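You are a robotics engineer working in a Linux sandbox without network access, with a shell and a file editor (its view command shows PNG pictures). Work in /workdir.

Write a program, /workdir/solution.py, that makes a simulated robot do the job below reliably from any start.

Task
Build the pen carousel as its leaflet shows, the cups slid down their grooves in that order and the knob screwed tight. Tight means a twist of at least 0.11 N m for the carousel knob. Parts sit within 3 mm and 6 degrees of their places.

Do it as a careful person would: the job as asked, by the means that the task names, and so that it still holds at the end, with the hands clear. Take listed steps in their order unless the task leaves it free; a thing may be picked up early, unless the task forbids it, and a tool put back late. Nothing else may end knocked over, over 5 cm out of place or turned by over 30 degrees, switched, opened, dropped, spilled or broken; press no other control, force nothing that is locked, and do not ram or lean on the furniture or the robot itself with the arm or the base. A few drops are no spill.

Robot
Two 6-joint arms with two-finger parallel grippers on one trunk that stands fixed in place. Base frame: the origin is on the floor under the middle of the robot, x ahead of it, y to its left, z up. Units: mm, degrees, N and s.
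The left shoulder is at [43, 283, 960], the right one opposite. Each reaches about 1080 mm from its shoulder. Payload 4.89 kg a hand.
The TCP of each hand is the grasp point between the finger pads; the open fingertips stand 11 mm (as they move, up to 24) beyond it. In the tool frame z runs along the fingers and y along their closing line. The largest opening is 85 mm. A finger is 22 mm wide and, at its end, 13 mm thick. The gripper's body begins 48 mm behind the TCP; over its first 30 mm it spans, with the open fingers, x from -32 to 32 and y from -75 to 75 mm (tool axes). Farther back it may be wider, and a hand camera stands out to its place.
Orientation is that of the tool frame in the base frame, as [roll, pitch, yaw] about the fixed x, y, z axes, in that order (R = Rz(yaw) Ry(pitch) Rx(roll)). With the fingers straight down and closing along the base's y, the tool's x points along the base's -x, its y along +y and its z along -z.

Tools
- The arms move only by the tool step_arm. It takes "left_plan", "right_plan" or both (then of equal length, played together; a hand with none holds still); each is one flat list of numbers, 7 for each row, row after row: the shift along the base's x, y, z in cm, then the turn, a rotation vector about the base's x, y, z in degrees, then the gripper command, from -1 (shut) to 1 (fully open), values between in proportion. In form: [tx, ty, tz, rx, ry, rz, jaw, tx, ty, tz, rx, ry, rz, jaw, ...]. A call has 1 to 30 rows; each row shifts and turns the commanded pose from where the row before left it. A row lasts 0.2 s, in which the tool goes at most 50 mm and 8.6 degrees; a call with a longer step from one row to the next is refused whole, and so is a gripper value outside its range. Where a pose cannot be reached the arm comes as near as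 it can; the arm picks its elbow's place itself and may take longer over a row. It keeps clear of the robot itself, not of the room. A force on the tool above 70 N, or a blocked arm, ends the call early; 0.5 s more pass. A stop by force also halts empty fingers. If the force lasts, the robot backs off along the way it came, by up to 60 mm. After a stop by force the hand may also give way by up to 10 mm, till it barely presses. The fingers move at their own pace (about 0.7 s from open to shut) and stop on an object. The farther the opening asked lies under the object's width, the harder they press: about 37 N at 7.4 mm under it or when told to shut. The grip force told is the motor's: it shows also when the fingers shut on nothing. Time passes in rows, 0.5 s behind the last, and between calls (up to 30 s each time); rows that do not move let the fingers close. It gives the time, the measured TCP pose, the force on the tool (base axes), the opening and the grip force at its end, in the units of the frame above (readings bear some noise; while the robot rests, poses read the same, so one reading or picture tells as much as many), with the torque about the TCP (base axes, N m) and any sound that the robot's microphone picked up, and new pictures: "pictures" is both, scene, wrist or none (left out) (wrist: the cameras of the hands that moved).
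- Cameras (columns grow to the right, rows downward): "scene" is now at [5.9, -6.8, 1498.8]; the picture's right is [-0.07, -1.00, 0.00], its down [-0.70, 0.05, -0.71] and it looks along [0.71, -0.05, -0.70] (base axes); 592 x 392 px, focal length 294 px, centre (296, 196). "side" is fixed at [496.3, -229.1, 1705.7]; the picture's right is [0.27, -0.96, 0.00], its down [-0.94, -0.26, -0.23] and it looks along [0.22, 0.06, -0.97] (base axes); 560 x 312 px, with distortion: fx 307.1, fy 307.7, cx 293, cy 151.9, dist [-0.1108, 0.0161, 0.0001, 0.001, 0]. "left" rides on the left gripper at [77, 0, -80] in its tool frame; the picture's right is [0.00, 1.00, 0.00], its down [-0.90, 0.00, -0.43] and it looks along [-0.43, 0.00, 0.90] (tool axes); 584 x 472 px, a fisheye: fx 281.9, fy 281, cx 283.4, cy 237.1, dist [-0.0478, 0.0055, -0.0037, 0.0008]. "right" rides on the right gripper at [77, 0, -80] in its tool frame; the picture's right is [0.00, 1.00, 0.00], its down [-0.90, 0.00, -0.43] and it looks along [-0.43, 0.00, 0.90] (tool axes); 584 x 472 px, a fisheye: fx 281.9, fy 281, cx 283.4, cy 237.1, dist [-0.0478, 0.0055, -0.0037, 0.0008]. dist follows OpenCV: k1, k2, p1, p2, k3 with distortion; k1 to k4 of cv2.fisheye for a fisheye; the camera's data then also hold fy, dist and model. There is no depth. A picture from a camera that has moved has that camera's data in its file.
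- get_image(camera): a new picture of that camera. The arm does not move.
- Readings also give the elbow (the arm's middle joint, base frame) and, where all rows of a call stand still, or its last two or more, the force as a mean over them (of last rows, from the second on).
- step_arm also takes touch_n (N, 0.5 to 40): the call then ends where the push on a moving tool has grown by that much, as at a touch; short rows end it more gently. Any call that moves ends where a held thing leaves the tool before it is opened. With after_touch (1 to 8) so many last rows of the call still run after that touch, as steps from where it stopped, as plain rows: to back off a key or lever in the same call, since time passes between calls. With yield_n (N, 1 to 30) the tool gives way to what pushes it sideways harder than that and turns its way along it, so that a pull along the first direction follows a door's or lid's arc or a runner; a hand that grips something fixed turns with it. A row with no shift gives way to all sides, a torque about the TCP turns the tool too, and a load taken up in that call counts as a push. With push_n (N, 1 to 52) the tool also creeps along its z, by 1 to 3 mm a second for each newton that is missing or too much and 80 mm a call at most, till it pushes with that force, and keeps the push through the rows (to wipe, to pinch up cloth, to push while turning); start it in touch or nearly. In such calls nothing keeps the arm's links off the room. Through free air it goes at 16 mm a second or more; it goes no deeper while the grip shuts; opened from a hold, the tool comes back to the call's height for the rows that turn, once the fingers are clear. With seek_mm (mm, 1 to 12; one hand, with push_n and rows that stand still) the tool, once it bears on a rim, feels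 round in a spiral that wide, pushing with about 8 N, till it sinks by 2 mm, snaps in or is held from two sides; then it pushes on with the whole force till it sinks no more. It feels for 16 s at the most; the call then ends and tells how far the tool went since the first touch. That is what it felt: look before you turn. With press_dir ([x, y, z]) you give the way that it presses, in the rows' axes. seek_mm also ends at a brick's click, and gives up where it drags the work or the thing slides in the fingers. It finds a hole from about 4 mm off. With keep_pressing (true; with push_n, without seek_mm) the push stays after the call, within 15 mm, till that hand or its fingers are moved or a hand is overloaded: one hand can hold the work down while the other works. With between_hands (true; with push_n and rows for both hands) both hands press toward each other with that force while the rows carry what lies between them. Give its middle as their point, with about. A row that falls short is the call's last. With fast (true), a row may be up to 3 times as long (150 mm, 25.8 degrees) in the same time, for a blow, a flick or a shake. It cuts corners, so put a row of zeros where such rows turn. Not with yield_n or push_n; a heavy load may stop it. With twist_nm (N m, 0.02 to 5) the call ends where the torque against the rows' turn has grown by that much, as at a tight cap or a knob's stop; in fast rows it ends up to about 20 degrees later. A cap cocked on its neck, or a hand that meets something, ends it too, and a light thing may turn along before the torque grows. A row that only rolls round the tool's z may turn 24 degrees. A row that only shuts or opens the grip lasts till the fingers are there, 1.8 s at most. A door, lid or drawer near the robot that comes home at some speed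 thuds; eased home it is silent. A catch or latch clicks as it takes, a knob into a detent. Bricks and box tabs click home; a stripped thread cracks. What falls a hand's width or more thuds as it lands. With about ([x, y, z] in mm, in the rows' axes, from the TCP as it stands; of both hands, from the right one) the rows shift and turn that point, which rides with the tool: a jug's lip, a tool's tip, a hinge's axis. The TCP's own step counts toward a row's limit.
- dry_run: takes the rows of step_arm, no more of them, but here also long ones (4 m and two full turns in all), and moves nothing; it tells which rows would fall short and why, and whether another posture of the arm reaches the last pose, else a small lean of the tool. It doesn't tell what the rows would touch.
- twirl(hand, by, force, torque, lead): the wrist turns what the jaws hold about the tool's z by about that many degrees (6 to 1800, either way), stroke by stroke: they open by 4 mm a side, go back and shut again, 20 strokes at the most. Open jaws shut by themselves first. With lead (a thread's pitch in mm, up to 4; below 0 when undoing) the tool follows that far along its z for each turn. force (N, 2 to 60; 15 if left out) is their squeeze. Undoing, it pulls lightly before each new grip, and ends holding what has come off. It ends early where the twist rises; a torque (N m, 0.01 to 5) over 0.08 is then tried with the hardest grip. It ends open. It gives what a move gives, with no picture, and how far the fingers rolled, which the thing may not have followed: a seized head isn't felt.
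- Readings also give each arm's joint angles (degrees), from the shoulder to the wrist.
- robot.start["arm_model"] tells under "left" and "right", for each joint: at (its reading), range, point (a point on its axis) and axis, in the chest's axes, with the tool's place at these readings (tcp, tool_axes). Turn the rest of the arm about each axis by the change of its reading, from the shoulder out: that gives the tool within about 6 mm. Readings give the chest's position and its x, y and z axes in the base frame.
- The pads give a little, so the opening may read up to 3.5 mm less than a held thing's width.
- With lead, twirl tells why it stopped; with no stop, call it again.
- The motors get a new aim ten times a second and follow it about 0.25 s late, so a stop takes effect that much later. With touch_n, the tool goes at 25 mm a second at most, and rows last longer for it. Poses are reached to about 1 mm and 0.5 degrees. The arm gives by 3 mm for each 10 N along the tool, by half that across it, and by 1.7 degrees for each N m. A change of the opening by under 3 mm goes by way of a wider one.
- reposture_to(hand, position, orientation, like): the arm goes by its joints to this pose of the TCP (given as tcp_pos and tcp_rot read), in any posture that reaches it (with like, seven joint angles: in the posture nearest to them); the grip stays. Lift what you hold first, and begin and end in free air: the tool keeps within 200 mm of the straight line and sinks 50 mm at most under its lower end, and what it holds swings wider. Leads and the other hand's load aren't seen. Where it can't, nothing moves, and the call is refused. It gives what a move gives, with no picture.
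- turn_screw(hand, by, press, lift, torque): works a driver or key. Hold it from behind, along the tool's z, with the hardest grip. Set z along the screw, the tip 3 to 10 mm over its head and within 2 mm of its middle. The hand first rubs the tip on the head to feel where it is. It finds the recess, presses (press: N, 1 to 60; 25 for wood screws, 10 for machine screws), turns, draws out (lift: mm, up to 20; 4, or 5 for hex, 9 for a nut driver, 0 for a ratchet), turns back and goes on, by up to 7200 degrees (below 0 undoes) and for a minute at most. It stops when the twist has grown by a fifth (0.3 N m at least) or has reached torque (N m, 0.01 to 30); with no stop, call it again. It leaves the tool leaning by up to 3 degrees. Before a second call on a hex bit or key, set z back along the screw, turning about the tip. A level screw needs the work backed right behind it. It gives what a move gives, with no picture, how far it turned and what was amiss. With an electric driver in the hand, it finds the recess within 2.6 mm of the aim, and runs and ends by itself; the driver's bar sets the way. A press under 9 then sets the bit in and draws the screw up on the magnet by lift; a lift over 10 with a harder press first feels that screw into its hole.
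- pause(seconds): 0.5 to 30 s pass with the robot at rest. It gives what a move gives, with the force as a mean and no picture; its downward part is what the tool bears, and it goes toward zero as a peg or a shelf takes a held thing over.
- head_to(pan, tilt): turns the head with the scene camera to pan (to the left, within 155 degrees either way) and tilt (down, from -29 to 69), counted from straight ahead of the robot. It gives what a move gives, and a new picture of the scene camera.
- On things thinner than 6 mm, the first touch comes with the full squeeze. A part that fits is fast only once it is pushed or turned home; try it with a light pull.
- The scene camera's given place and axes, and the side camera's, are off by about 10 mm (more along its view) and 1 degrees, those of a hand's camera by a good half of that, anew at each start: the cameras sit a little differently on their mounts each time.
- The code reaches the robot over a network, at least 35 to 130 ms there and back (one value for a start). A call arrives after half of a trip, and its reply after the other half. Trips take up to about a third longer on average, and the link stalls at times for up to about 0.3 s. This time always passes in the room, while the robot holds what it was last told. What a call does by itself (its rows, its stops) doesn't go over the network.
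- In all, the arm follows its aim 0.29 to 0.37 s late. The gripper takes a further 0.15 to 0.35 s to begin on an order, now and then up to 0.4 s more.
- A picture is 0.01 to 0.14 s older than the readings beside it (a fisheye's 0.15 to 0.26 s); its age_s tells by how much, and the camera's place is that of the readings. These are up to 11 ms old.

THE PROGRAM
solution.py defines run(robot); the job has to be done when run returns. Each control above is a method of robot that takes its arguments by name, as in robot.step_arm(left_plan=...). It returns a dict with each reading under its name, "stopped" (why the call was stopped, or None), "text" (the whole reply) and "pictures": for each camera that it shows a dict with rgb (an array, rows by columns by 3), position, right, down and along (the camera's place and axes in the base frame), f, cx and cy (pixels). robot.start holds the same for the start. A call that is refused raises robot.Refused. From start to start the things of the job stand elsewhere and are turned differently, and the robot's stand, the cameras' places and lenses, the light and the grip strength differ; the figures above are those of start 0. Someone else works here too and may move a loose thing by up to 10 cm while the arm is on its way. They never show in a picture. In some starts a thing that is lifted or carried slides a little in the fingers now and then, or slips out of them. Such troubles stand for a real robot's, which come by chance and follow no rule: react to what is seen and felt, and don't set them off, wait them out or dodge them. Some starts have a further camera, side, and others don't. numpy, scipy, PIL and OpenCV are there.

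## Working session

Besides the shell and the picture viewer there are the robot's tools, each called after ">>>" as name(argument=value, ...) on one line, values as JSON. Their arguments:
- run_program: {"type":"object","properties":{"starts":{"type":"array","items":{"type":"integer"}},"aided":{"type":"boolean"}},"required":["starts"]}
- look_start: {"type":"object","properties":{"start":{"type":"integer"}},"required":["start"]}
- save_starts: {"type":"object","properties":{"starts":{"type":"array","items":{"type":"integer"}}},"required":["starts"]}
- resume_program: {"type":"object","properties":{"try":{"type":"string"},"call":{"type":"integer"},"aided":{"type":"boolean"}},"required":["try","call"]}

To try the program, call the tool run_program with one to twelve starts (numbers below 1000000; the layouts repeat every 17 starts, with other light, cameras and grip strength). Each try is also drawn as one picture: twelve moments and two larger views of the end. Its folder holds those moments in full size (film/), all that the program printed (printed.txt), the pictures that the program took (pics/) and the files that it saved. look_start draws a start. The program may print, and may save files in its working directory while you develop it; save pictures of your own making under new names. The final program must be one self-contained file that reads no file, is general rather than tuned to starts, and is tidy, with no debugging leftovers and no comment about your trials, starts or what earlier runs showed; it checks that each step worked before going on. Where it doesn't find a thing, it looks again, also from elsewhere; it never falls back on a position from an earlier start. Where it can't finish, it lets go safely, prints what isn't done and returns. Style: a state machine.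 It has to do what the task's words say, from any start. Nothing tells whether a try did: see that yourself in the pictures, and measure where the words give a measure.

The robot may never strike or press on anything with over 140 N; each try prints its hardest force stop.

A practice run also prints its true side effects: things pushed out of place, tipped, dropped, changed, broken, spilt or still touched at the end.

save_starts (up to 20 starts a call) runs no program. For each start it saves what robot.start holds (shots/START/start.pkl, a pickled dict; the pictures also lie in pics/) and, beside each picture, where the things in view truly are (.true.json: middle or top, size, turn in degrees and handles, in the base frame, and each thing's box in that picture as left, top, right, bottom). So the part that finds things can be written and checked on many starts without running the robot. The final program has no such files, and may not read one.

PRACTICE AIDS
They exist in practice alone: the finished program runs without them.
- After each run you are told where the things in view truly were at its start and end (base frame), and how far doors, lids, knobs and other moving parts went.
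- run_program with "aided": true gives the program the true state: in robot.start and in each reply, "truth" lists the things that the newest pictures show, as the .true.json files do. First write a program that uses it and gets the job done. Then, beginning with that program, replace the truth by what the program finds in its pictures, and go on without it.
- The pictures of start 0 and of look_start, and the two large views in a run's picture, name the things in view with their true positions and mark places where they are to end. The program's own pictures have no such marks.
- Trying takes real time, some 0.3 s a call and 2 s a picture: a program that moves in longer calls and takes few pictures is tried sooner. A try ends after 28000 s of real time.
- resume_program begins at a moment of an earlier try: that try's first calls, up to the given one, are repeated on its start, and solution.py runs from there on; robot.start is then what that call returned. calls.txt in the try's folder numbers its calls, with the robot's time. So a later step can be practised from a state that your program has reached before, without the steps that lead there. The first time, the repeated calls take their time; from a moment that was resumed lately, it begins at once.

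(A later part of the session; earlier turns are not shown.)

```bash
cd /workdir && cat src/d_arm.py src/e_table.py
```

```text
# ------------------------------------------------------------------ the arms

FINGERS_DOWN = np.diag([-1.0, 1.0, -1.0])
WIDE_OPEN = 85
ARM_RADIUS = 62          # of the wrist's housings and the forearm
MOST_ROLL = 168          # of the last joint, either way
HELD = (4, 1.5, 4, 0.7, 4, 2)    # spreads of a held part's pose; the second axis is the closing line


class Trouble(Exception):
    """A step did not go as planned."""


def tool_pose(position, heading, pitch=0.0):
    """Fingers down with the camera behind them along the heading, pitched to point ahead."""
    return Pose(position, spin(heading) @ turn([0, -pitch, 0]) @ FINGERS_DOWN)


class Arm:
    def __init__(self, robot, name, readings):
        self.robot, self.name, self.readings = robot, name, readings
        self.opening = WIDE_OPEN
        self.parked = False
        self.load = None     # the held part's body, in the tool frame
        model, picture = readings["arm_model"][name], readings["pictures"][name]
        points, axes, tcp = np.array(model["point"]), np.array(model["axis"]), np.array(model["tcp"])
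        self.shoulder = points[0] + readings["chest position"]
        self.length = sum(np.linalg.norm(np.cross(points[j] - points[i], axes[1])) for i, j in ((1, 3), (3, 4)))
        self.side_offset = (points[6] - points[0]) @ axes[1]
        self.wrist_length = abs((points[6] - points[5]) @ axes[5])
        self.hand_length = abs((tcp - points[5]) @ axes[6])
        axes = Rotation.from_matrix(np.transpose([picture[key] for key in ("right", "down", "along")]))
        self.mount = Mount(self.tool.inverse() @ Pose(picture["position"], axes.as_matrix()))
        self.lens = picture
        self.aim = self.tool     # where the last order sends the tool

    @property
    def tool(self):
        angles = Rotation.from_euler("xyz", self.readings[self.name + "_tcp_rot"], degrees=True)
        return Pose(self.readings[self.name + "_tcp_pos"], angles.as_matrix())

    @property
    def width(self):
        return self.readings[self.name + "_gripper_width"]

    @property
    def force(self):
        return np.array(self.readings[self.name + "_wrist_force"])

    @property
    def side(self):
        return np.sign(self.shoulder[1])

    def carried(self, tool):
        """The bodies that the hand would hold at that pose."""
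        return [self.load.at(tool @ self.load.pose)] if self.load else []

    def posture(self, tool):
        """The reach to spare, the last joint's angle, the arm's azimuth and points in wrist and forearm."""
        along = tool.R[:, 2]
        wrist = tool.p - self.hand_length * along - self.shoulder
        azimuth = direction(wrist) - np.degrees(np.arcsin(self.side_offset / max(np.hypot(*wrist[:2]), 200)))
        across = spin(azimuth)[:, 1]
        forward = unit(np.cross(along, across))
        bend = wrist - self.wrist_length * forward
        forearm = bend - self.side_offset * across
        roll = direction([-tool.R[:, 0] @ forward, -tool.R[:, 1] @ forward])
        points = self.shoulder + np.array([wrist, bend, forearm, 0.88 * forearm, 0.76 * forearm])
        return self.length - np.linalg.norm(forearm), roll, azimuth, points

    def spare(self, tool):
        return self.posture(tool)[0]

    def reaches(self, tool, spare=6):
        left, roll, _, _ = self.posture(tool)
        return left > spare and abs(roll) < MOST_ROLL

    def drawn_in(self, tool, spare=6):
        """The pose, brought nearer to the shoulder if it is out of reach."""
        while self.spare(tool) < spare:
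            tool = tool.shifted(2 * unit((self.shoulder - tool.p) * [1, 1, 0]))
        return tool

    def line(self, start, goal, stride, twist=8):
        """Poses along a straight way that turns the way round which the last joint allows."""
        def heading(tool):
            azimuth = self.posture(tool)[2]
            return azimuth + wrap(direction(tool.R[:, 1]) - 90 - azimuth)
        swing = heading(goal) - heading(start)
        rest = turn_vector(spin(-swing) @ goal.R @ start.R.T)
        count = int(max(np.linalg.norm(goal.p - start.p) / stride, (abs(swing) + np.linalg.norm(rest)) / twist)) + 1
        return [Pose(start.p + t * (goal.p - start.p), spin(t * swing) @ turn(t * rest) @ start.R)
                for t in np.linspace(0, 1, count + 1)]

    def call(self, control, **arguments):
        reply = getattr(self.robot, control)(**arguments)
        self.readings.update(reply)
        if reply["stopped"] or control == "twirl":
            self.aim = self.tool
        return reply["stopped"] or ""

    def follow(self, poses, **options):
        """Runs from the first of the poses through the others; tells whether a touch ended that."""
        jaw = 2 * self.opening / WIDE_OPEN - 1
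        for first in range(0, len(poses) - 1, 30):
            piece = poses[first:first + 31]
            steps = [b.step_from(a) for a, b in zip(piece, piece[1:])]
            plan = [float(value) for step in steps for value in (*(step[:3] / 10), *step[3:], jaw)]
            stopped = self.call("step_arm", **{self.name + "_plan": plan}, **options)
            if "as much as was asked" in stopped:
                return True
            if stopped:
                raise Trouble(stopped)
            self.aim = piece[-1]
        return False

    def move(self, goal, stride=45, **options):
        return self.follow(self.line(self.aim, goal, stride), **options)

    def rise(self, height, stride=25):
        """Goes straight up, as far as the reach allows."""
        self.follow([self.drawn_in(tool, 2) for tool in self.line(self.aim, self.aim.shifted(height * UP), stride)])

    def settle(self, goal):
        """Goes to a pose and corrects it until it reads right to about half a millimetre sideways."""
        if np.linalg.norm(goal.step_from(self.aim)) > 0.3:
            self.move(goal, stride=10)
        for _ in range(3):
            error = self.tool.step_from(goal)
            if np.hypot(*error[:2]) < 0.55 and abs(error[2]) < 1.5:
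                break
            self.aim = goal.nudged(0.8 * error)
            self.move(goal, stride=10)

    def set_opening(self, opening):
        if opening != self.opening:
            self.opening = opening
            self.move(self.aim)

    def look(self, table):
        self.call("pause", seconds=0.5)
        picture = self.robot.get_image(camera=self.name)["pictures"][self.name]
        return View(picture, self.tool, self.mount, self.width, table)

    def measure_load(self, view):
        """Finds where the held part sits in the fingers; tells whether the view shows it."""
        body, = self.carried(view.pose)
        closing = view.pose.R[:, 1]
        across = unit(np.cross(closing, body.pose.R[:, 2]))
        prior = Prior(body.pose, HELD, np.stack([across, closing, np.cross(across, closing)], 1))
        fit([body], [view], {body: prior}, (18, *COARSE))
        seen = support(body, [view])[0] > 0.4
        if seen:
            self.load = body.at(view.pose.inverse() @ body.pose)
        view.hiding += self.carried(view.pose)
        return seen

    def imagine(self, tool):
        """A view from that pose, good only for telling what would show."""
        view = View(self.lens, tool, self.mount, self.width, None)
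        view.hiding += self.carried(tool)
        return view

    def viewpoint(self, target, distance, heading, pitch):
        """The tool pose from which the camera sees the target clear of the fingers."""
        tool = tool_pose([0, 0, 0], heading, pitch)
        camera = tool @ self.mount.pose
        return tool.shifted(target - camera.world(distance * unit([0, 0.12, 1])))


# ------------------------------------------------------------------ what is known of the table

USUAL_TABLE_HEIGHT = 730.0    # a first guess; the survey measures it
STANDING = (15, 15, 0.4, 0.15, 0.15, 10)    # spreads of a part's pose
TUMBLED = (10, 10, 5, 10, 10, 10)
SEATED = (0.5, 0.5, 5, 1, 1, 3)
ON_POST = (2, 2, 5, 1, 1, 3)


def square_of_shifts(reach, step=2.0):
    return grid(*[np.arange(-reach, reach + 0.1, step)] * 2, [0])


def lying_turns(part):
    """The turns from upright in which a part can come to rest."""
    angles = (90,) if part.is_cup else {"knob": (90, 105, 180), "turntable": (123,)}.get(part.name, ())
    return [turn([0, angle, 0]) for angle in angles]


def resting(shape, place, R, floor):
    """The pose with the shape's middle over the place and its lowest point on the floor."""
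    return Pose([*(place - R @ shape.middle)[:2], floor - (shape.skin @ R[2]).min()], R)


def wedge(toward, start, slope, height, table):
    """Unknown ground that rises away from the parts, beyond start in the direction toward."""
    profile = [(start, 0), (start + slope * height, height), (start + 400, height), (start + 400, 0)]
    corners = [(x, y, table + z) for x, z in profile for y in (-1200, 1200)]
    return Body(Shape([Solid(corners)]), Pose(R=spin(toward)))


class Table:
    """The table's height, the growing carousel (base) and the parts that are still loose."""

    def __init__(self):
        self.height = USUAL_TABLE_HEIGHT
        self.base, *self.loose = kit()
        self.built = []
        self.held = None
        self.footprints = np.zeros((0, 2))
        self.ground = None       # the sides of the footprints' hull
        self.surroundings = []

    @property
    def parts(self):
        return [self.base, *self.loose]

    @property
    def lost(self):
        return [part for part in self.parts if part.lost]

    @property
    def lying(self):
        """The loose parts whose places on the table are known."""
        return [part for part in self.loose if not part.lost and part is not self.held]

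    def stands_on(self, site):
        return np.linalg.norm(site - self.base.body.pose.p) < 6

    def is_on_post(self, part):
        offset = part.body.pose.p - self.base.body.pose.p
        return part.name == "knob" and np.hypot(*offset[:2]) < 8 and offset[2] > KNOB_SEAT - 8

    def bodies(self, *but):
        return [part.body for part in self.parts if not part.lost and part not in (*but, self.held)]

    def calibrate(self, views, mounts):
        """Finds the cameras' mounts, the table's height and the parts from views of them all."""
        priors = {mount: Prior(mount.pose, (6, 6, 9, 0.8, 0.8, 0.8)) for mount in mounts}
        priors.update({view: Prior(view.pose, (0.25, 0.25, 0.25, 0.03, 0.03, 0.03)) for view in views})

        def adjust(bodies, reaches):
            own = {body: Prior(body.pose, (20, 20, 10, 0.1, 0.1, 20)) for body in bodies}
            fit(bodies, views, {**priors, **own}, reaches)
            self.height = np.median([body.pose.p[2] for body in bodies])

        places = {part: blobs(part.plain, views, self.height, 4) for part in self.parts}
        rough = []
        for part in self.parts:
            if part.plain.radius > 40 and len(places[part]):
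                poses = [Pose(place, R) for place in places[part][:2] for R in self.turns(part)]
                pose = search(part.plain, poses, square_of_shifts(21, 3), views, each_alone=True)[0][1]
                rough.append(Body(part.plain, pose))
        if len(rough) < 3:
            raise Trouble("too few parts are in sight to calibrate the cameras")
        adjust(rough, (16, 10, 6, 4, 3, 2))
        found = [part for part in self.parts if self.locate(part, views, places[part])]
        if len(found) < 4:
            raise Trouble("the pictures do not agree with each other")
        adjust([part.body for part in found], (4, 3, 2, 1.5, 1.5))
        for part in found:
            self.put(part, part.body.pose.shifted((self.height - part.body.pose.p[2]) * UP), views)

    @staticmethod
    def turns(part):
        return [spin(angle) for angle in range(0, part.period or 1, 10)]

    def put(self, part, pose, views):
        """Takes note of a part that has been found anew."""
        part.body, part.lost = Body(part.plain, pose), False
        part.votes, part.close_views = np.zeros(8), []
        self.vote(part, views)
        self.footprints = np.vstack([self.footprints, part.body.skin[:, :2]])
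        self.ground = ConvexHull(self.footprints).equations
        far, left, right = self.footprints[:, 0].max(), self.footprints[:, 1].max(), -self.footprints[:, 1].min()
        self.surroundings = [wedge(0, far + 15, 0.45, 280, self.height),
                             wedge(90, left + 30, 1, 115, self.height), wedge(-90, right + 30, 1, 115, self.height)]

    def vote(self, part, views):
        """Adds what the views tell of a cup's facing, and turns its frame to the likeliest one."""
        if part.is_cup:
            votes = part.votes + facing_votes(Body(part.plain, part.body.pose), part.colour, views, self.bodies(part))
            turns = np.array([facing.R for facing in facings(part.colour)])
            best = facings(part.colour)[votes.argmax()]
            part.votes = votes[np.einsum("aij,bij->ab", best.R @ turns, turns).argmax(1)]
            shape = part.plain + tongue_shape(part.colour) if part.facing_is_known else part.plain
            part.body = Body(shape, part.body.pose @ best)

    def locate(self, part, views, places=None, tumbled=False):
        """Seeks a part all over the table, upright or also tumbled; tells whether it was found."""
        shape, others = part.plain, self.bodies(part)
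        best, best_merit = None, 0.6
        for place in blobs(shape, views, self.height, 4) if places is None else places:
            guesses = []
            for floor in self.floors(part, place):
                poses = [Pose([*place[:2], floor], R) for R in self.turns(part)]
                pose = search(shape, poses, square_of_shifts(10 + shape.radius // 8 * 2), views, others)[0][1]
                guesses += [(pose, STANDING)] + [(pose, TUMBLED)] * tumbled
            for lying in lying_turns(part) if tumbled else []:
                poses = [resting(shape, place, spin(angle) @ lying, self.height) for angle in range(0, 360, 10)]
                guesses += [(pose, TUMBLED) for _, pose in search(shape, poses, square_of_shifts(24), views, others)[:3]]
            for pose, spread in guesses:
                body = Body(shape, pose)
                fit([body], views, {body: Prior(pose, spread)}, FINE if spread is STANDING else COARSE, others)
                edges, colour = support(body, views, others)
                merit = edges - 0.03 * (spread is TUMBLED)
                if merit > best_merit and colour > 0.35 and body.skin[:, 2].min() > self.height - 6:
                    best, best_merit = body, merit
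            if best_merit > 0.78:
                break
        if best:
            self.put(part, best.pose, views)
        return best is not None

    def floors(self, part, place):
        """The heights on which a part may stand at a place: the table, or the carousel's disc."""
        if part is self.base or self.base.lost or np.hypot(*(place - self.base.body.pose.p)[:2]) > PLATE_RADIUS:
            return [self.height]
        return [self.height, self.height + FOOT_TOP + (RING_HEIGHT + PLATE_TOP) * (len(self.built) > 1)]

    def track(self, part, views, others=(), spread=None):
        """Measures a part near its last pose; tells whether it is still there."""
        body, others = part.body.at(part.body.pose), [*self.bodies(part), *others]
        prior = Prior(body.pose, spread or TUMBLED)
        if body.pose.tilt < 4 and body.pose.p[2] < self.height + 3:
            prior = Prior(Pose([*body.pose.p[:2], self.height], body.pose.upright), STANDING)
        fit([body], views, {body: prior}, COARSE, others)
        part.lost = support(body, views, others)[0] < 0.42
        if not part.lost:
            part.body = body
            self.vote(part, views)
        return not part.lost

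    def seats(self, part):
        """The places that the next part may take on the carousel."""
        first_cup = part.is_cup and not self.built[-1].is_cup
        angles = range(0, 360, 90 if first_cup else 360 if part.is_cup else 15)
        return [self.base.body.pose @ Pose(R=spin(angle)) @ part.seat for angle in angles]

    def seated(self, part, views):
        """The seat in which the views show the part, or None. The carousel may have turned a little."""
        base, others = self.base.body, self.bodies(part, self.base)
        seats = self.seats(part)[:None if part.period else 1]
        seat = search(part.plain, seats, square_of_shifts(0), views, others)[0][1]
        whole = Body(base.shape.placed(seat.inverse() @ base.pose) + part.plain, seat)
        spread = (3, 3, *STANDING[2:]) if self.built or part.period else (1, 1, 0.4, 0.15, 0.15, 0.01)
        fit([whole], views, {whole: Prior(seat, spread)}, (6, 4, *FINE), others)
        base = base.at(whole.pose @ seat.inverse() @ base.pose)
        body = Body(part.plain, whole.pose)
        fit([body], views, {body: Prior(whole.pose, SEATED)}, FINE, [base, *others])
        error = np.abs(body.pose.step_from(whole.pose))
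        fits = error[:3].max() < 2.3 and error[3:].max() < 4 and body.pose.p[2] < self.height + part.seat.p[2] + 3.5
        stayed = np.linalg.norm(base.pose.p - self.base.body.pose.p) < 3.5
        if not (fits and stayed and support(body, views, [base, *others])[0] > 0.5):
            return None
        if part.is_cup:
            votes = facing_votes(body, part.colour, views, [base, *others])
            if votes[0] < votes.max() - 0.6:
                return None
        self.base.body = base
        return whole.pose

    def review(self, view):
        """Marks as lost the parts that the view should show and does not."""
        for part in self.parts:
            if part.lost or part is self.held or np.linalg.norm(part.body.middle - view.camera.p) > 400:
                continue
            others = self.bodies(part)
            whole = len(part.body.shape.outline(part.body.pose.local(view.camera.p))[0])
            if len(view.outline(part.body, others)[0]) > 0.7 * whole:
                part.lost = search(part.body.shape, [part.body.pose], square_of_shifts(3, 1), [view], others)[0][0] < 0.3

    def room(self, arm, tool, opening, carried=(), but=()):
        """The least gap, up to 40 mm, between an arm with its hand at that pose and anything else."""
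        hand = [Body(gripper_shape(round(opening), trim=5), tool), *carried]
        links = arm.posture(tool)[3]
        gaps = [body.skin[:, 2].min() - self.height for body in hand] + [links[:, 2].min() - ARM_RADIUS - self.height]
        for body in self.bodies(*but) + self.surroundings:
            gaps += [body.gap(piece) for piece in hand]
            gaps.append(body.shape.distance(body.pose.local(links)).min() - ARM_RADIUS)
        return min(gaps)

    def inside(self, points):
        """How far the points lie within the ground that the parts have covered."""
        return -(points[..., :2] @ self.ground[:, :2].T + self.ground[:, 2]).max(-1)

    def places(self, radius):
        """Points where a thing of that radius stands on that ground."""
        points = grid(*(np.arange(*span, 12.0) for span in WORK_AREA), [self.height])
        return points[self.inside(points) > radius]

    def peril(self, body):
        """From 1 upward: how bad a fall would be, from that height, onto other things or off the known ground."""
        others = np.vstack([other.skin for other in self.bodies()])
        gap = np.hypot(*(others - body.middle)[:, :2].T).min() - np.hypot(*(body.skin - body.middle)[:, :2].T).max()
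        fall = max(0, body.skin[:, 2].min() - self.height)
        return (1 + fall / 40) * (1 + 3 * ramp(gap, 30, -10) + 3 * ramp(self.inside(body.middle), 40, -20))

    def mounted(self, part, seat):
        """Adds the part to the carousel, whose frame turns so that the part has its own seat."""
        frame = seat @ part.seat.inverse()
        added = part.plain + tongue_shape(part.colour) if part.is_cup else part.plain
        self.base.plain = self.base.plain.placed(frame.inverse() @ self.base.body.pose) + added.placed(part.seat)
        self.base.body = Body(self.base.plain, frame)
        self.base.period = 360 if part.is_cup else max(self.base.period, part.period)
        if part.name == "turntable":
            self.base.width, self.base.grip, self.base.depth = 8, POST_TOP - 6, 5
        self.loose.remove(part)
        self.built.append(part)
```

```bash
cd /workdir && cat src/f_plan.py
```

```text
# ------------------------------------------------------------------ planning

LEAST_ROOM = 4
MOST_LEAN = 58
SAFE_HEIGHT = 205     # of the TCP over the table: the fingers clear the post
BUILT_CAROUSEL = Shape([drum(PLATE_RADIUS, 0, FOOT_TOP + RING_HEIGHT + PLATE_TOP + CUP_HEIGHTS["red"])])


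@dataclass
class Plan:
    cost: float
    arm: Arm
    part: Part
    grip: Pose          # the tool in the part's frame
    goal: Pose          # the part in the base frame
    mounts: bool        # on the carousel; else it is set down on the table


def lean(tool):
    """The fingers' angle from straight down."""
    return 180 - tool.tilt


def grips(part):
    """The ways to take a part from above, as tool poses in the part's frame."""
    pose, tip = part.body.pose, fingertip(part.width)
    if not part.is_cup and pose.tilt > 30:
        first = direction(pose.R.T @ np.cross(pose.R[:, 2], UP))
    else:
        first = 0
    point = pose.world((part.depth if part.is_cup and pose.tilt > 135 else part.grip) * UP)
    floor = part.body.skin[:, 2].min() + 1.5
    for angle in range(0, 360, 90 if part.is_cup else 15):
        closing = pose.R @ spin(first + angle)[:, 0]
        if abs(closing[2]) > 0.5:
            continue
        down = unit(closing[2] * closing - UP)
        for pitch in (0, 12, -12, 22, -22, 33, -33, 45, -45, 55, -55):
            R = np.stack([np.cross(closing, down), closing, down], 1) @ turn([0, -pitch, 0])
            tool = Pose(point - (tip - part.depth) * R[:, 2], R)
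            lowest = tool.world(grid([-11, 11], [-part.width / 2 - 13, part.width / 2 + 13], [tip]))[:, 2].min()
            yield pose.inverse() @ tool.shifted(max(0, floor - lowest) * UP)


def hover(part, tool):
    """The tool's pose raised until the fingertips are well over the part."""
    return tool.shifted((part.body.skin[:, 2].max() + 45 - tool.p[2]) * UP)


def effort(arm, tool, raised):
    """What it costs an arm to work at a pose and at the raised one; infinite if it cannot."""
    if lean(tool) > MOST_LEAN or not (arm.reaches(tool) and arm.reaches(raised, spare=8)):
        return np.inf
    spare, roll, _, _ = arm.posture(raised)
    leaning = lean(tool) * (1.2 if tool.R[2, 0] < 0 else 1) + max(0, lean(tool) - 46)
    return leaning + 0.5 * max(0, 30 - spare) + 0.2 * max(0, abs(roll) - 120)


def crowding(room):
    return np.inf if room < LEAST_ROOM else 2 * max(0, 14 - room)


def best_plan(table, arms, part, goals, mounts):
    """The cheapest hand, grip and goal, out of goals given as (cost, pose); None if there is none.
    A part that is in a hand already keeps its grip."""
    opening, best, least = part.opening, None, min((extra for extra, _ in goals), default=0)
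    starts = [(0, arm, arm.load.pose.inverse()) for arm in arms if arm.load]
    for arm, grip in () if starts else itertools.product(arms, grips(part)):
        tool = part.body.pose @ grip
        if not mounts or lean(grip) < (3 if part.name == "knob" else 25):
            sees_tongue = part.is_cup and grip.R[0, 0] < -0.5
            starts.append((effort(arm, tool, hover(part, tool)) + 10 * (not sees_tongue) + 3 * arm.parked, arm, grip))
    for cost, arm, grip in sorted(starts, key=lambda start: start[0]):
        if cost >= (best.cost - 4 if best else np.inf):
            break
        cost += 0 if arm.load else crowding(table.room(arm, part.body.pose @ grip, opening))
        ends = []
        for extra, goal in goals if np.isfinite(cost) else []:
            rise = table.height + part.entry + 20 - goal.p[2] if mounts else 50
            ends.append((cost + extra - least + effort(arm, goal @ grip, (goal @ grip).shifted(rise * UP)), goal))
        for total, goal in sorted(ends, key=lambda end: end[0])[:24]:
            if total >= (best.cost if best else np.inf):
                break
            lowest = goal.shifted((POST_TOP - FOOT_TOP - 40) * UP) if mounts and part.name == "ring" else goal
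            total += crowding(table.room(arm, lowest @ grip, opening, but=[part]))
            if not mounts and any(part.body.at(goal).gap(other) < LEAST_ROOM for other in table.bodies(part)):
                continue
            if total < (best.cost if best else np.inf):
                best = Plan(total, arm, part, grip, goal, mounts)
    return best


def serves(arm, place, height, spare):
    """Whether the arm reaches that high over a place with its fingers straight down."""
    return arm.spare(tool_pose(place + height * UP, 0)) > spare


def mounting_plan(table, arms, part):
    return best_plan(table, arms, part, [(0, seat) for seat in table.seats(part)], True)


def ways_to_rest(table, part):
    """The orientations to set a part down in, best first: as in its seat, else on its side with its
    top toward the robot, from where a hand can stand it up."""
    pose, upright = part.body.pose, table.seats(part)[0].upright if part is table.loose[0] else np.eye(3)
    if pose.tilt > 135:
        return [turn([0, -90, 0]) @ spin(angle) for angle in (180, 0, 90, 270)]
    return [upright] + [spin(180 - direction(pose.R[:, 2])) @ pose.R] * bool(pose.tilt > 45)


def can_be_stood_up(table, arms, part, pose):
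    """Whether a part that lay in this pose could be taken by a grip that also suits it upright."""
    moved = replace(part, body=part.body.at(pose))
    tools = [pose @ grip for grip in grips(moved) if lean(grip) < MOST_LEAN]
    return any(effort(arm, tool, hover(moved, tool)) < MOST_LEAN + 10
               and table.room(arm, tool, moved.opening, but=[part]) > LEAST_ROOM + 3
               for tool in tools for arm in arms)


def setting_down_plan(table, arms, part, site):
    """Brings a part to a free place off the site, where the hand that builds reaches it."""
    shape = part.body.shape
    radius = np.linalg.norm(shape.skin[:, :2], axis=1).max()
    builder = max(arms, key=lambda arm: arm.spare(tool_pose(site + SAFE_HEIGHT * UP, 0)))
    others = np.vstack([body.skin for body in table.bodies(part)] + [site + PLATE_RADIUS * circle_points(40)])
    choices = []
    for place in table.places(min(radius, 45) - 12):
        off_site = np.linalg.norm(place - site) - PLATE_RADIUS - radius
        gap = np.hypot(*(others - place)[:, :2].T).min() - radius
        if min(gap, off_site) > 8 and serves(builder, place, 160, 20):
            way = np.linalg.norm(place - part.body.middle)
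            choices.append((max(0, 45 - gap) + 2 * max(0, 60 - off_site) + 0.05 * way, place))
    places = []
    for cost, place in sorted(choices, key=lambda choice: choice[0]):
        if len(places) < 8 and all(np.linalg.norm(place - other) > 45 for _, other in places):
            places.append((cost, place))
    for R in ways_to_rest(table, part):
        goals = [(cost + 0.3 * abs(angle) * part.is_cup, resting(shape, place, spin(angle) @ R, table.height))
                 for cost, place in places for angle in range(-180, 180, 20)]
        goals = [goal for goal in goals if R[2, 2] > 0.9 or can_be_stood_up(table, arms, part, goal[1])]
        plan = best_plan(table, arms, part, goals, False)
        if plan:
            return plan
    return None


def building_site(table, arms, shunned=None):
    """The place nearest to the foot where one hand can do all the work, away from a part to be shunned."""
    centre = table.base.body.pose.p

    def workable(place, spare):
        return any(serves(arm, place, SAFE_HEIGHT + 10, CUP_ORBIT + spare) for arm in arms)

    def price(place):
        gaps = [(part.distance(place) - PLATE_RADIUS, 20 if part is shunned else 1) for part in table.lying]
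        return np.linalg.norm(place - centre) + sum(150 * (gap < 5) + weight * max(0, 55 - gap) for gap, weight in gaps)

    if workable(centre, 0 if table.built else 10) and shunned is None:
        return centre
    return min((place for place in table.places(FOOT_RADIUS - 15) if workable(place, 20)), key=price, default=centre)


def is_in_the_way(table, arms, part, site):
    """Whether the carousel, built on the site, would touch the part or keep the fingers from it."""
    gap = part.distance(site) - PLATE_RADIUS
    if part.name in ("ring", "turntable") or part is table.loose[0]:
        return not table.stands_on(site) and gap < (5 if len(table.built) > 1 else FOOT_RADIUS + 8 - PLATE_RADIUS)
    if not 5 < gap < 80:
        return gap <= 5
    built, hand = Body(BUILT_CAROUSEL, Pose(site)), gripper_shape(round(part.opening))
    tools = (part.body.pose @ grip for grip in grips(part))
    return not any(min(effort(arm, tool, hover(part, tool)) for arm in arms) < 50
                   and built.gap(Body(hand, tool)) > LEAST_ROOM + 2 for tool in tools)


def plan_for_site(table, arms, site):
    """The part that is to be handled next for building on the site, and the plan for that, if there is one."""
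    blockers = [part for part in table.lying if is_in_the_way(table, arms, part, site)]
    part = blockers[0] if blockers else table.loose[0] if table.stands_on(site) else table.base
    if part is table.base and table.held in (None, part) or table.held is table.base:
        goals = [(0, Pose(site, spin(angle) @ table.base.body.pose.upright)) for angle in range(0, 360, 30)]
        return table.base, best_plan(table, arms, table.base, goals, False)
    if blockers or table.held not in (None, part):
        return part, setting_down_plan(table, arms, table.held or part, site)
    return part, mounting_plan(table, arms, part) or setting_down_plan(table, arms, part, site)


def next_plan(table, arms):
    """What to move next. If the fingers cannot get at that part, one of its neighbours makes way."""
    site = building_site(table, arms)
    part, plan = plan_for_site(table, arms, site)
    neighbours = [other for other in (table.base, *table.lying) if other is not part and other.body.gap(part.body) < 40]
    for other in [] if plan or table.held else sorted(neighbours, key=lambda other: other.body.gap(part.body)):
        if other is table.base:
            plan = plan or plan_for_site(table, arms, building_site(table, arms, shunned=part))[1]
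        else:
            plan = plan or setting_down_plan(table, arms, other, site)
    return part, plan


def lowest_way(table, arm, goal, bend):
    """The poses across to above or below the goal, bent sideways, no higher than is needed to keep clear."""
    start, margin = arm.aim, 14 if arm.load else 25
    aside = bend * np.cross(UP, unit((goal.p - start.p) * [1, 1, 0]))
    lowest = max(start.p[2], 0 if arm.load else goal.p[2], table.height + SAFE_HEIGHT * bool(table.lost))
    for height in lowest + np.arange(0, 330, 12):
        ends = (tool.shifted((height - tool.p[2]) * UP) for tool in (start, goal))
        way = arm.line(*ends, 20 if arm.load else 40)
        way = [arm.drawn_in(tool.shifted(np.sin(angle) * aside), 3)
               for tool, angle in zip(way, np.linspace(0, np.pi, len(way)))]
        if all(table.room(arm, tool, arm.width, arm.carried(tool)) > margin for tool in way[::-1]):
            return way
    return None


def route(table, arm, goal):
    """The legs of a way up, across and on to the goal. A load is kept low and over free ground."""
    def risk(way):
        return sum(np.linalg.norm(b.p - a.p) * table.peril(load)
                   for a, b in zip(way, way[1:]) for load in arm.carried(b))

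    span = np.hypot(*(goal.p - arm.aim.p)[:2])
    bends = span * np.array([0, 0.2, -0.2, 0.4, -0.4]) if arm.load and span > 80 else [0]
    ways = [way for bend in bends if (way := lowest_way(table, arm, goal, bend))]
    if not ways:
        raise Trouble("there is no free way")
    way, stride = min(ways, key=risk), 25 if arm.load else 42
    legs = [arm.line(arm.aim, way[0], stride), way, arm.line(way[-1], goal, stride)]
    return [[arm.drawn_in(tool, 3) for tool in leg] for leg in legs if np.linalg.norm(leg[-1].step_from(leg[0])) > 0.5]


def viewpoints(arm, target, distance, pitches):
    """Tool poses that look at a target from all sides."""
    return [arm.drawn_in(arm.viewpoint(target, distance, heading, pitch), 10)
            for heading in range(0, 360, 30) for pitch in pitches]


def vantage(table, choices, merit, earlier=()):
    """Out of the choices (arm, tool), the free one whose view has most merit and is unlike the earlier ones."""
    def worth(choice):
        arm, tool = choice
        view = arm.imagine(tool)
        novelty = min([1, *(ramp(np.linalg.norm(view.camera.p - other.camera.p), 0, 150) for other in earlier)])
        way = np.linalg.norm(tool.step_from(arm.tool)) + 300 * arm.parked
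        peril = max([1, *(table.peril(load) for load in arm.carried(tool))])
        return merit(view) * novelty * np.exp(-way / 2000) / np.sqrt(peril)

    for arm, tool in sorted((choice for choice in choices if choice[0].reaches(choice[1])), key=worth, reverse=True):
        if table.room(arm, tool, arm.width, arm.carried(tool)) > (14 if arm.load else 25):
            return arm, tool
    raise Trouble("there is no free place to look from")
```

```bash
cd /workdir && cat src/g_job.py
```

```text
# ------------------------------------------------------------------ the job

SURVEY = ((480, 0, 0), (380, -80, 5), (430, 0, 28), (380, 80, 5), (360, 170, -5))    # distance, heading, pitch
PROBES = [(0, 0), (0, 0), (1.3, 0), (0, 1.3), (0, -1.3), (-1.3, 0), (1.5, 1.8), (1.5, -1.8), (-1.5, 1.8), (-1.5, -1.8)]
DOVETAIL_PLAY = 1.5      # a tongue finds its groove best this far outside its final place
TIGHT = 0.2              # N m
MOST_TROUBLES, MOST_STATES = 20, 400


class Job:
    """The state machine. Each state is a method that returns the next state."""

    def __init__(self, robot):
        self.robot, readings = robot, dict(robot.start)
        self.arms = [Arm(robot, name, readings) for name in ("left", "right")]
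        self.arm = self.arms[0]      # the one at work
        self.table = Table()
        self.plan = None
        self.views = []              # of the carousel, while a part is being put on it
        self.load_seen = False       # whether the last look showed the held part
        self.searches = Counter()

    def run(self):
        state, troubles = self.survey, 0
        for _ in range(MOST_STATES):
            try:
                state = state()
            except (Trouble, self.robot.Refused) as trouble:
                print(f"{state.__name__}: {trouble}")
                troubles += 1
                state = self.recover if troubles < MOST_TROUBLES else None
            if state is None:
                break
        self.withdraw()
        for part in self.table.loose:
            print(f"Not done: the {part.name} is not in its place.")
        if not self.table.loose:
            print("The carousel is built and its knob is tight.")

    # ---- moving and looking

    def travel(self, arm, goal):
        for leg in route(self.table, arm, goal):
            arm.follow(leg)

    def park(self, arm):
        if not arm.parked:
            self.travel(arm, tool_pose([480, 520 * arm.side, 1080], 0))
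            arm.parked = True

    def go(self, arm, goal):
        """Brings a hand to a pose, with the other arm out of its way."""
        for other in self.arms:
            if other is not arm:
                self.park(other)
        self.arm, arm.parked = arm, False
        self.travel(arm, goal)

    def look(self):
        view = self.arm.look(self.table.height)
        self.load_seen = self.arm.load is not None and self.arm.measure_load(view)
        return view

    def look_from(self, choices, merit, earlier=()):
        self.go(*vantage(self.table, choices, merit, earlier))
        return self.look()

    def look_all_over(self):
        views = []
        for arm in sorted(self.arms, key=lambda arm: arm.parked):
            target = np.array([780, 145 * arm.side - 55, self.table.height + 10])
            for distance, heading, pitch in SURVEY:
                self.go(arm, arm.drawn_in(arm.viewpoint(target, distance, -arm.side * heading, pitch)))
                views.append(self.look())
        return views

    def wanted(self):
        """The lost parts that are needed now or have not been sought yet."""
        return [part for part in self.table.lost if part in self.table.parts[:2] or not self.searches[part]]

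    def holding(self, pose):
        """The tool pose that gives the held part this pose."""
        return pose @ self.arm.load.pose.inverse()

    def held_pose(self):
        return self.arm.tool @ self.arm.load.pose

    def let_go(self):
        """Opens the hand and draws it up; where the part is then remains to be seen."""
        arm, part = self.arm, self.table.held
        part.body, part.lost = part.body.at(self.held_pose()), True
        arm.load = self.table.held = None
        arm.set_opening(part.opening)
        arm.rise(max(60, hover(part, arm.tool).p[2] - arm.tool.p[2]))

    # ---- states that find things and decide

    def survey(self):
        self.table.calibrate(self.look_all_over(), [arm.mount for arm in self.arms])
        return self.choose

    def choose(self):
        table = self.table
        if not table.surroundings:
            return self.survey
        if not table.loose:
            return None
        if self.wanted():
            return self.seek
        if not (table.held or table.loose[0].facing_is_known):
            return self.examine
        part, self.plan = next_plan(table, self.arms)
        if self.plan is None:
            part.lost = part is not table.held
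            raise Trouble(f"there is no way to handle the {part.name}")
        return self.carry if table.held else self.approach

    def seek(self):
        """Looks for a lost part: from where the hand is, from round its last place, then everywhere."""
        table, part = self.table, self.wanted()[0]
        self.searches[part] += 1
        views = [self.look()]
        while part.body and len(views) < 5:
            if self.find(part, views[-3:]):
                return self.choose
            middle = np.r_[part.body.middle[:2], table.height + 30]
            area = middle + np.vstack([radius * circle_points(12) for radius in (30, 70, 110)])
            if table.held:
                above = np.r_[middle[:2], self.arm.tool.p[2] - self.held_pose().p[2] + table.height + POST_TOP + 40]
                choices = [(self.arm, Pose(above + shift, self.arm.tool.R)) for shift in square_of_shifts(150, 50)]
            else:
                choices = [(arm, tool) for arm in self.arms for tool in viewpoints(arm, middle, 360, (0, 15))]
            views.append(self.look_from(choices, lambda view: view.shows(area, table.bodies()).mean(), views))
        if table.held:
            raise Trouble(f"the {part.name} cannot be found with a full hand")
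        views = self.look_all_over()
        for lost in table.lost:
            self.find(lost, views)
        if part.lost and self.searches[part] > 3:
            print(f"The {part.name} cannot be found.")
            return None
        return self.choose

    def find(self, part, views):
        """Tells whether the views show the part in its seat, near its last pose or somewhere else."""
        table = self.table
        if part is table.loose[0] and part.name != "knob" and part.body and (seat := table.seated(part, views)):
            table.mounted(part, seat)
            print(f"The {part.name} is in its place.")
        elif not (part.body and table.track(part, views) or table.locate(part, views, tumbled=True)):
            return False
        self.searches[part] = 0
        return True

    def examine(self):
        """Looks at the next cup from a new side to learn where its tongue is."""
        table, part = self.table, self.table.loose[0]
        tongues = [Body(tongue_shape(part.colour), part.body.pose @ facing) for facing in facings(part.colour)]
        chances = np.exp(part.votes - part.votes[0])

        def merit(view):
            slant = np.linalg.norm(np.cross(unit(part.body.middle - view.camera.p), part.body.pose.R[:, 2]))
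            shown = [len(view.outline(tongue, table.bodies())[0]) for tongue in tongues]
            return ramp(slant, 0.2, 0.6) * ramp(slant, 1.2, 0.8) * chances @ shown

        choices = [(arm, tool) for arm in self.arms for distance in (240, 320)
                   for tool in viewpoints(arm, part.body.middle, distance, (0, 20))]
        part.close_views.append(self.look_from(choices, merit, part.close_views))
        table.track(part, part.close_views[-1:])
        return self.choose

    # ---- states that move a part

    def approach(self):
        table, plan, part = self.table, self.plan, self.plan.part
        planned = part.body.pose
        self.go(plan.arm, hover(part, planned @ plan.grip))
        self.arm.set_opening(part.opening)
        view = self.look()
        table.review(view)
        if not table.track(part, [view]):
            print(f"The {part.name} is not where it was.")
            return self.choose
        if np.abs(part.body.pose.step_from(planned)).max() > 5 or (plan.mounts and not part.facing_is_known):
            return self.choose
        return self.take

    def take(self):
        arm, part = self.arm, self.plan.part
        tool = part.body.pose @ self.plan.grip
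        part.lost = True
        if arm.move(tool, stride=8, touch_n=5):
            if arm.tool.p[2] > tool.p[2] + 3:
                raise Trouble(f"the fingers met something above the {part.name}")
            tool = tool.shifted((arm.tool.p[2] + 1 - tool.p[2]) * UP)
        arm.settle(tool)
        arm.set_opening(0)
        if not -4.5 < arm.width - part.width < (8 if part.is_cup else 3):
            raise Trouble(f"the fingers did not close on the {part.name}")
        arm.load = part.body.at(arm.tool.inverse() @ part.body.pose)
        self.table.held, part.lost = part, False
        if self.table.is_on_post(part):
            return self.screw
        arm.rise(8, stride=2)
        return self.carry

    def carry(self):
        """Takes the part over its goal; on the way to the carousel it looks where that stands now."""
        table, plan, base = self.table, self.plan, self.table.base
        if not plan.mounts:
            self.go(self.arm, self.holding(plan.goal.shifted(25 * UP)))
            return self.set_down
        above = self.holding(plan.goal).shifted((table.height + plan.part.entry + 20 - plan.goal.p[2]) * UP)
        choices = [(self.arm, above.shifted(shift + lift * UP)) for shift in square_of_shifts(135, 45) for lift in (0, 45)]

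        def merit(view):
            points = view.outline(base.body, table.bodies(base))[0]
            points = points[points[:, 2] > table.height + (FOOT_TOP + 20) * (len(table.built) > 1)]
            return (np.linalg.norm(points - view.camera.p, axis=1) ** -0.5).sum()

        self.views = [self.look_from(choices, merit)]
        return self.mate if self.follow_base() else self.choose

    def follow_base(self):
        """Measures the carousel anew and moves the goal with it; tells whether the plan still holds."""
        base = self.table.base
        before = base.body.pose
        if not self.table.track(base, self.views):
            print("The carousel is not where it was.")
            return False
        self.plan.goal = base.body.pose @ before.inverse() @ self.plan.goal
        return np.linalg.norm(base.body.pose.p - before.p) < 10

    def at_entry(self, height, offset=(0, 0)):
        """The tool pose that holds the part that high over where it meets its mate."""
        goal, part = self.plan.goal, self.plan.part
        place = goal.world([offset[0] + DOVETAIL_PLAY * part.is_cup, offset[1], part.entry - part.seat.p[2]])
        return self.holding(Pose(place + height * UP, goal.upright))

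    def depth(self):
        return self.at_entry(0).p[2] - self.arm.tool.p[2]

    def mate(self):
        """Lines the part up and feels for the post or the groove, from beside if need be."""
        arm, part = self.arm, self.plan.part
        needed = 1.5 if part.name == "knob" else 3.5
        self.go(arm, self.at_entry(20))
        for offset in PROBES:
            arm.move(self.at_entry(8), stride=10)
            self.views[1:] = [self.look()]
            if not self.load_seen:
                raise Trouble(f"the {part.name} does not sit in the fingers as it did")
            if not self.follow_base():
                arm.rise(20)
                return self.choose
            arm.settle(self.at_entry(4, offset))
            for _ in range(3):
                arm.move(arm.aim.shifted((self.depth() - 7) * UP), stride=0.6, touch_n=2.5)
                if self.depth() > -2:
                    break
            if self.depth() > needed:
                return self.screw if part.name == "knob" else self.slide
            arm.rise(self.depth() + 8, stride=5)
        raise Trouble(f"the {part.name} does not go on")

    def slide(self):
        """Slides the part down to its seat, or as far as the hand has room, and lets it go."""
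        table, arm, part = self.table, self.arm, self.plan.part
        tool = self.holding(Pose(self.plan.goal.p, self.plan.goal.upright))
        if not part.is_cup:
            tool = Pose([*arm.aim.p[:2], tool.p[2]], arm.aim.R)
        end = tool.shifted(-2 * UP)
        while end.p[2] < arm.tool.p[2] and table.room(arm, end, part.opening) < LEAST_ROOM - 1:
            end = end.shifted(2 * UP)
        for _ in range(4):
            if not arm.move(end, stride=4, touch_n=8) or arm.tool.p[2] < end.p[2] + 4:
                break
            give = np.clip(0.15 * arm.force, -1, 1) * [1, 1, 0]
            arm.move(arm.aim.shifted(give + 2 * UP))
            end = end.shifted(give)
        self.let_go()
        return self.choose

    def set_down(self):
        arm, goal = self.arm, self.plan.goal
        self.look()
        arm.move(self.holding(goal.shifted(10 * UP)), stride=5, touch_n=5)
        arm.move(self.holding(goal.shifted(-3 * UP)), stride=1, touch_n=4)
        if self.held_pose().p[2] > goal.p[2] + 5:
            raise Trouble("something is in the way on the table")
        self.let_go()
        return self.choose

    def twirl(self, angle, **options):
        """Turns the knob on its thread; tells whether it resisted with the torque asked for."""
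        arm, knob = self.arm, self.table.loose[0]
        arm.load = self.table.held = None
        arm.opening, knob.lost = knob.opening, True
        lead = float(np.sign(angle) * THREAD_PITCH)
        return "torque asked for" in arm.call("twirl", hand=arm.name, by=angle, lead=lead, **options)

    def centre_on_knob(self):
        """Measures the knob and centres the open hand on it; gives its height over its seat."""
        table, arm, knob = self.table, self.arm, self.table.loose[0]
        if not table.track(knob, [self.look()], spread=ON_POST):
            raise Trouble("the knob is not seen on the post")
        grip = knob.body.pose.p + (knob.grip + fingertip(knob.width) - knob.depth) * UP
        arm.settle(tool_pose(grip, direction(arm.tool.R[:, 1]) - 90))
        return knob.body.pose.p[2] - table.height - KNOB_SEAT

    def screw(self):
        """Turns the knob down its thread, two turns at a time, until it is tight."""
        table, knob = self.table, self.table.loose[0]
        knob.body = knob.body.at(Pose(self.held_pose().p))
        for _ in range(7):
            resists = self.twirl(720, force=15, torque=TIGHT)
            gap = self.centre_on_knob()
            if resists and gap < THREAD_LENGTH / 2:
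                table.mounted(knob, table.seats(knob)[0])
                return self.choose
            if resists:
                break
        print(f"The knob does not get tight, {gap:.0f} mm above its seat.")
        return self.unscrew

    def unscrew(self):
        """Takes the knob off the post again, to be put on afresh."""
        table, arm, knob = self.table, self.arm, self.table.loose[0]
        for _ in range(7):
            self.twirl(-720, force=30)
            if arm.width < knob.width + 3:
                arm.opening = 0
                grasp = Pose([0, 0, knob.grip + fingertip(knob.width) - knob.depth], FINGERS_DOWN)
                arm.load, table.held, knob.lost = knob.body.at(grasp), knob, False
                raise Trouble("the knob had to be taken off again")
            self.centre_on_knob()
        raise Trouble("the knob does not come off")

    # ---- states for when something has gone wrong

    def recover(self):
        """Draws the hand up. A part that is still in it is set down, to be taken afresh."""
        arm, part = self.arm, self.table.held
        if part and arm.width < part.width - 6:
            self.let_go()
        elif part:
            if part is self.table.base:
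                return self.choose
            self.plan = setting_down_plan(self.table, self.arms, part, self.table.base.body.pose.p)
            if self.plan is None:
                raise Trouble(f"there is no place to set the {part.name} down")
            return self.carry
        else:
            arm.set_opening(max(arm.opening, min(arm.width + SPREAD, WIDE_OPEN)))
            arm.rise(max(1, self.table.height + SAFE_HEIGHT - arm.tool.p[2]))
        return self.choose

    def withdraw(self):
        """Lowers what the hand still holds until it rests, lets go and takes the hands clear."""
        try:
            if self.table.held:
                self.arm.move(self.arm.aim.shifted((self.table.height - self.held_pose().p[2]) * UP), 5, touch_n=4)
                self.let_go()
            for arm in self.arms:
                self.park(arm)
        except (Trouble, self.robot.Refused) as trouble:
            print(f"Not done: the hands could not be taken clear ({trouble}).")


def run(robot):
    Job(robot).run()
```

```bash
cd /workdir && ls dev runs | head -120; cat dev/harness.py dev/extra.py dev/judge.py
```

```text
dev:
a.png
b.png
base.py
calls.py
cam.py
collect.py
common.py
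data.py
dims.py
ed.py
extra.py
extra_drop.py
extra_knob.py
fit_left.png
fit_right.png
harness.py
judge.py
l.txt
lay.py
lay2.py
leaf.py
lib_.py
mock.py
mocks.sh
mount10.pkl
mount11.pkl
mount13.pkl
mount15.pkl
mount4.pkl
mount5.pkl
mount6.pkl
mount7.pkl
mount8.pkl
mount9.pkl
o1.txt
o2.txt
ov.py
rec.py
replan.py
scenes0.png
scenes1.png
sh.py
shot.py
t_col.py
t_det.py
t_dims.py
t_dims2.py
t_flip.py
t_open.py
t_tongue.py
t_votes.py
tile.py
vis0.py

runs:
002_start0
003_start0
004_start0
005_start0
006_start0
007_start0
008_start0
008_start1
008_start17
008_start2
008_start3
009_start0
010_start0
011_start0
012_start0
013_start0
013_start1
014_start0
014_start2
015_start10
015_start11
015_start13
015_start15
015_start4
015_start5
015_start6
015_start7
015_start8
015_start9
016_start0
016_start1
017_start0
017_start1
017_start2
018_start3
018_start4
018_start5
018_start6
018_start7
018_start8
019_start1
019_start4
019_start5
020_start10
020_start12
020_start14
020_start15
020_start16
020_start3
020_start6
020_start8
021_start0
021_start11
021_start13
021_start2
021_start4
021_start5
021_start7
021_start9
dbg_start14
f1_start52
f1_start53
m1_start6
m1_start8


# ---- development harness (not part of the final program)
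import pickle, time, io, traceback, builtins, functools
np.set_printoptions(precision=2, suppress=True, linewidth=220)
LOG = open('trace.txt', 'w')
def print(*a):
    builtins.print(*a, file=LOG); LOG.flush()
TRUE_NAMES = {'foot': 'carousel foot', 'ring': 'bearing ring', 'turntable': 'carousel turntable', 'knob': 'carousel knob',
              **{c + ' cup': c + ' pen cup' for c in CUP_HEIGHTS}}
class Recorder:
    def __init__(s, robot):
        s.robot, s.start, s.Refused = robot, robot.start, robot.Refused
        s.file = open('log.pkl', 'wb'); s.truth = {}; s.n = 0; s.t = 0; s.dump('start', {}, robot.start)
    def dump(s, name, kw, reply):
        if name in ('get_image', 'start'):
            for t in reply.get('truth') or []: s.truth[t['name']] = dict(t, n=s.n)
        r = dict(reply); s.t = r.get('time', s.t)
        if r.get('pictures'):
            r['pictures'] = {k: dict(p, rgb=cv2.imencode('.png', p['rgb'])[1].tobytes()) for k, p in r['pictures'].items()}
        pickle.dump((name, kw, r), s.file); s.file.flush()
    def __getattr__(s, name):
        def call(**kw):
            reply = getattr(s.robot, name)(**kw); s.n += 1; s.dump(name, kw, reply)
            for key in ('heard', 'out of reach', 'fingers rolled'):
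                if key in reply['text']: print('   #', s.n, [l[:150] for l in reply['text'].split('\n') if key in l])
            if name == 'step_arm' and 'touch_n' in kw or name == 'twirl':
                h = kw.get('hand') or ('left' if 'left_plan' in kw else 'right'); j = REC['job']
                print('   #', s.n, name, kw.get('touch_n', ''), 'STOP' if reply['stopped'] else '', reply[h + '_tcp_pos'], 'F', reply[h + '_wrist_force'], 'M', reply[h + '_moment'],
                      'depth %.1f' % (j.table.height + j.plan.part.entry - (Pose(reply[h + '_tcp_pos'], j.arm.tool.R) @ j.arm.load.pose).p[2]) if j.arm.load else '')
            return reply
        return call
REC = {}
def truth_of(part):
    name = part.name
    if name == 'foot' and len(REC['job'].table.built) > 1: name = 'turntable'
    t = REC['r'].truth.get(TRUE_NAMES[name])
    return t if t and t['n'] >= REC['r'].n - 1 else None
def versus(part, pose):
    t = truth_of(part)
    if not t: return ''
    own = {'foot': POST_TOP / 2, 'ring': 4.5, 'turntable': 56, 'knob': 12.7}
    if part.is_cup: c = pose.world([-3, 0, CUP_HEIGHTS[part.colour] / 2])
    elif part.name == 'foot' and len(REC['job'].table.built) > 1: c = pose.world([0, 0, 56 + 24.7])
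    else: c = pose.world([0, 0, own[part.name]])
    y = wrap(direction(pose.R[:, 0]) - t['yaw'])
    if not part.is_cup: y = (y + 45) % 90 - 45 if part.period else 0
    return 'ERR %s yaw %.1f tilt %.1f/%s' % ((c - t['centre']).round(1), y, pose.tilt, t['tilt'])
def wrap_method(cls, name, after):
    f = getattr(cls, name)
    @functools.wraps(f)
    def g(*a, **k):
        out = f(*a, **k); after(out, *a, **k); return out
    setattr(cls, name, g)
def state_logger(name):
    f = getattr(Job, name)
    @functools.wraps(f)
    def g(s):
        t0 = time.process_time()
        if name != 'choose': print('[%d t=%.0f] %s' % (REC['r'].n, REC['r'].t, name), s.arm.name, s.plan.part.name if s.plan and name not in ('seek', 'examine') else [p.name for p in s.table.lost])
        out = f(s)
        if name in ('choose', 'recover') and out and out.__name__ in ('approach', 'carry'):
            p = s.plan; a = p.part.body.pose @ p.grip; b = p.goal @ p.grip
            print('   plan %s %s mounts=%s cost %.0f lean %.0f->%.0f roll %.0f->%.0f from' % (p.arm.name, p.part.name, p.mounts, p.cost, lean(a), lean(b), p.arm.posture(a)[1], p.arm.posture(b)[1]), p.part.body.pose.p.round(), 'to', p.goal.p.round(), 'cpu %.1f' % (time.process_time() - t0))
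        return out
    setattr(Job, name, g)
for _n in 'survey choose seek examine approach take carry mate slide set_down screw recover inspect unscrew'.split():
    if hasattr(Job, _n): state_logger(_n)
_support = support
def support(*a, **k):
    REC['support'] = np.array(_support(*a, **k)); return tuple(REC['support'])
wrap_method(Table, 'track', lambda out, s, part, *a, **k: print('   track', part.name, out, REC['support'], part.body.pose.p, versus(part, part.body.pose), part.votes.round(1) if part.is_cup else ''))
wrap_method(Table, 'locate', lambda out, s, part, *a, **k: print('   locate', part.name, out, *((part.body.pose.p, 'tilt %.0f' % part.body.pose.tilt, versus(part, part.body.pose), part.votes.round(1) if part.is_cup else '') if out else ())))
wrap_method(Table, 'calibrate', lambda out, s, v, m: print('   table', s.height, [x.pose.p for x in m]))
_fit = fit
def fit(bodies, views, priors, *a, **k):
    _fit(bodies, views, priors, *a, **k); REC['step'] = bodies[0].pose.step_from(priors[bodies[0]].pose)
wrap_method(Table, 'seated', lambda out, s, part, v: print('   seated', part.name, out is not None, REC['support'], REC['step']))
wrap_method(Arm, 'measure_load', lambda out, s, v: print('   load', out, REC['support'], 'at', s.load.pose.p, 'step', REC['step'], 'w', s.width, versus(REC['job'].table.held, v.pose @ s.load.pose)))
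def run(robot):
    robot = REC['r'] = Recorder(robot); job = REC['job'] = Job(robot)
    try: job.run()
    except Exception: print(traceback.format_exc())
    print('END t=%.0f calls %d cpu %.0f' % (robot.t, robot.n, time.process_time()))
    builtins.print('built', len(job.table.built), 't', robot.t)
import copy
_next_plan = next_plan
def next_plan(table, arms):
    out = _next_plan(table, arms)
    if out[1] is None or not out[1].mounts:
        bare = [copy.copy(a) for a in arms]
        for a in bare: a.robot = None; a.lens = dict(a.lens, rgb=a.lens['rgb'][..., :0]); a.readings = {k: v for k, v in a.readings.items() if k != 'pictures'}
        keep = [(p, p.close_views) for p in table.parts + table.built]
        for p, _ in keep: p.close_views = []
        try:
            pickle.dump((table, bare), open('plan_%d.pkl' % REC['r'].n, 'wb'))
        except Exception as e: print('no dump', e)
        for p, v in keep: p.close_views = v
    return out
# forced drops, uniform over the distance that a part is carried
_follow = Arm.follow
DROP = {'rng': np.random.default_rng(), 'left': 5}
def follow(s, poses, **o):
    if s.load is None or o or DROP['left'] <= 0 or REC['job'].table.held.name not in DROP_PARTS: return _follow(s, poses, **o)
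    for k in range(1, len(poses)):
        if DROP['rng'].random() < np.linalg.norm(poses[k].p - poses[k - 1].p) / DROP_EVERY and k > 1:
            first = max(0, k - 26)
            if first: _follow(s, poses[:first + 1])
            piece = poses[first:k + 3]; plan = []
            for j, (a, b) in enumerate(zip(piece, piece[1:])):
                d = b.step_from(a); plan += [*(d[:3] / 10), *d[3:], -1 if first + j < k - 2 else min(1, 2 * (s.width + 8) / 85 - 1)]
            print('   DROP', REC['job'].table.held.name, 'from', (poses[k] @ s.load.pose).p.round()); DROP['left'] -= 1
            s.call('step_arm', **{s.name + '_plan': [float(x) for x in plan]}); s.aim = s.tool
            s.call('step_arm', **{s.name + '_plan': [0, 0, 0, 0, 0, 0, -1] * 2})
            raise Trouble('forced drop')
    return _follow(s, poses, **o)
Arm.follow = follow
DROP_EVERY = 650; DROP_PARTS = set(TRUE_NAMES) - {'foot'}
"""judge.py RUN: summary of each try of a run from its trace (and, if aided, the last truth)."""
import sys, glob, re
for d in sorted(glob.glob(f'/workdir/runs/{sys.argv[1]}_start*'), key=lambda d:int(d.split('start')[1])):
    L=open(d+'/trace.txt').read().split('\n')
    print('==',d.split('/')[-1],*[l[:16] for l in L if l.startswith(('END','RESULT'))])
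    n=0; last=''
    for l in L:
        if l.startswith('['): n=l.split()[0][1:]
        if not l or l.startswith(('[','END','   track','   locate','   load','   table','The carousel is built')) or 'is in its place' in l and 'not' not in l: continue
        if 'step_arm' in l or 'twirl' in l or 'rolled' in l or 'seated' in l and 'True' in l: continue
        if 'plan' in l and 'mounts=True' in l and 'lean 0->0' in l: continue
        if 'plan' in l and 'mounts=True' in l and sys.argv[1][0]=='f' and float(l.split('lean ')[1].split('->')[0])<30: continue
        if 'RESULT ok' in l: continue
        if 'seated' in l and float(l.split('[')[1].split()[0])<0.4: continue
        if l[:30]==last[:30] or 'Not done' in l and 'Not done' in last: continue
        last=l; print('  ',n,l.strip()[:130])
    probes=[]
    for l in L:
        if '] mate' in l: probes.append([l.split()[4][:4]])
        elif 'step_arm 2.5' in l: probes[-1].append(l.split('depth ')[1])
    if not sys.argv[1].startswith('f'): print('   probes',' '.join(p[0]+':'+','.join(p[1:]) for p in probes),'examine',sum('] examine' in l for l in L))
```

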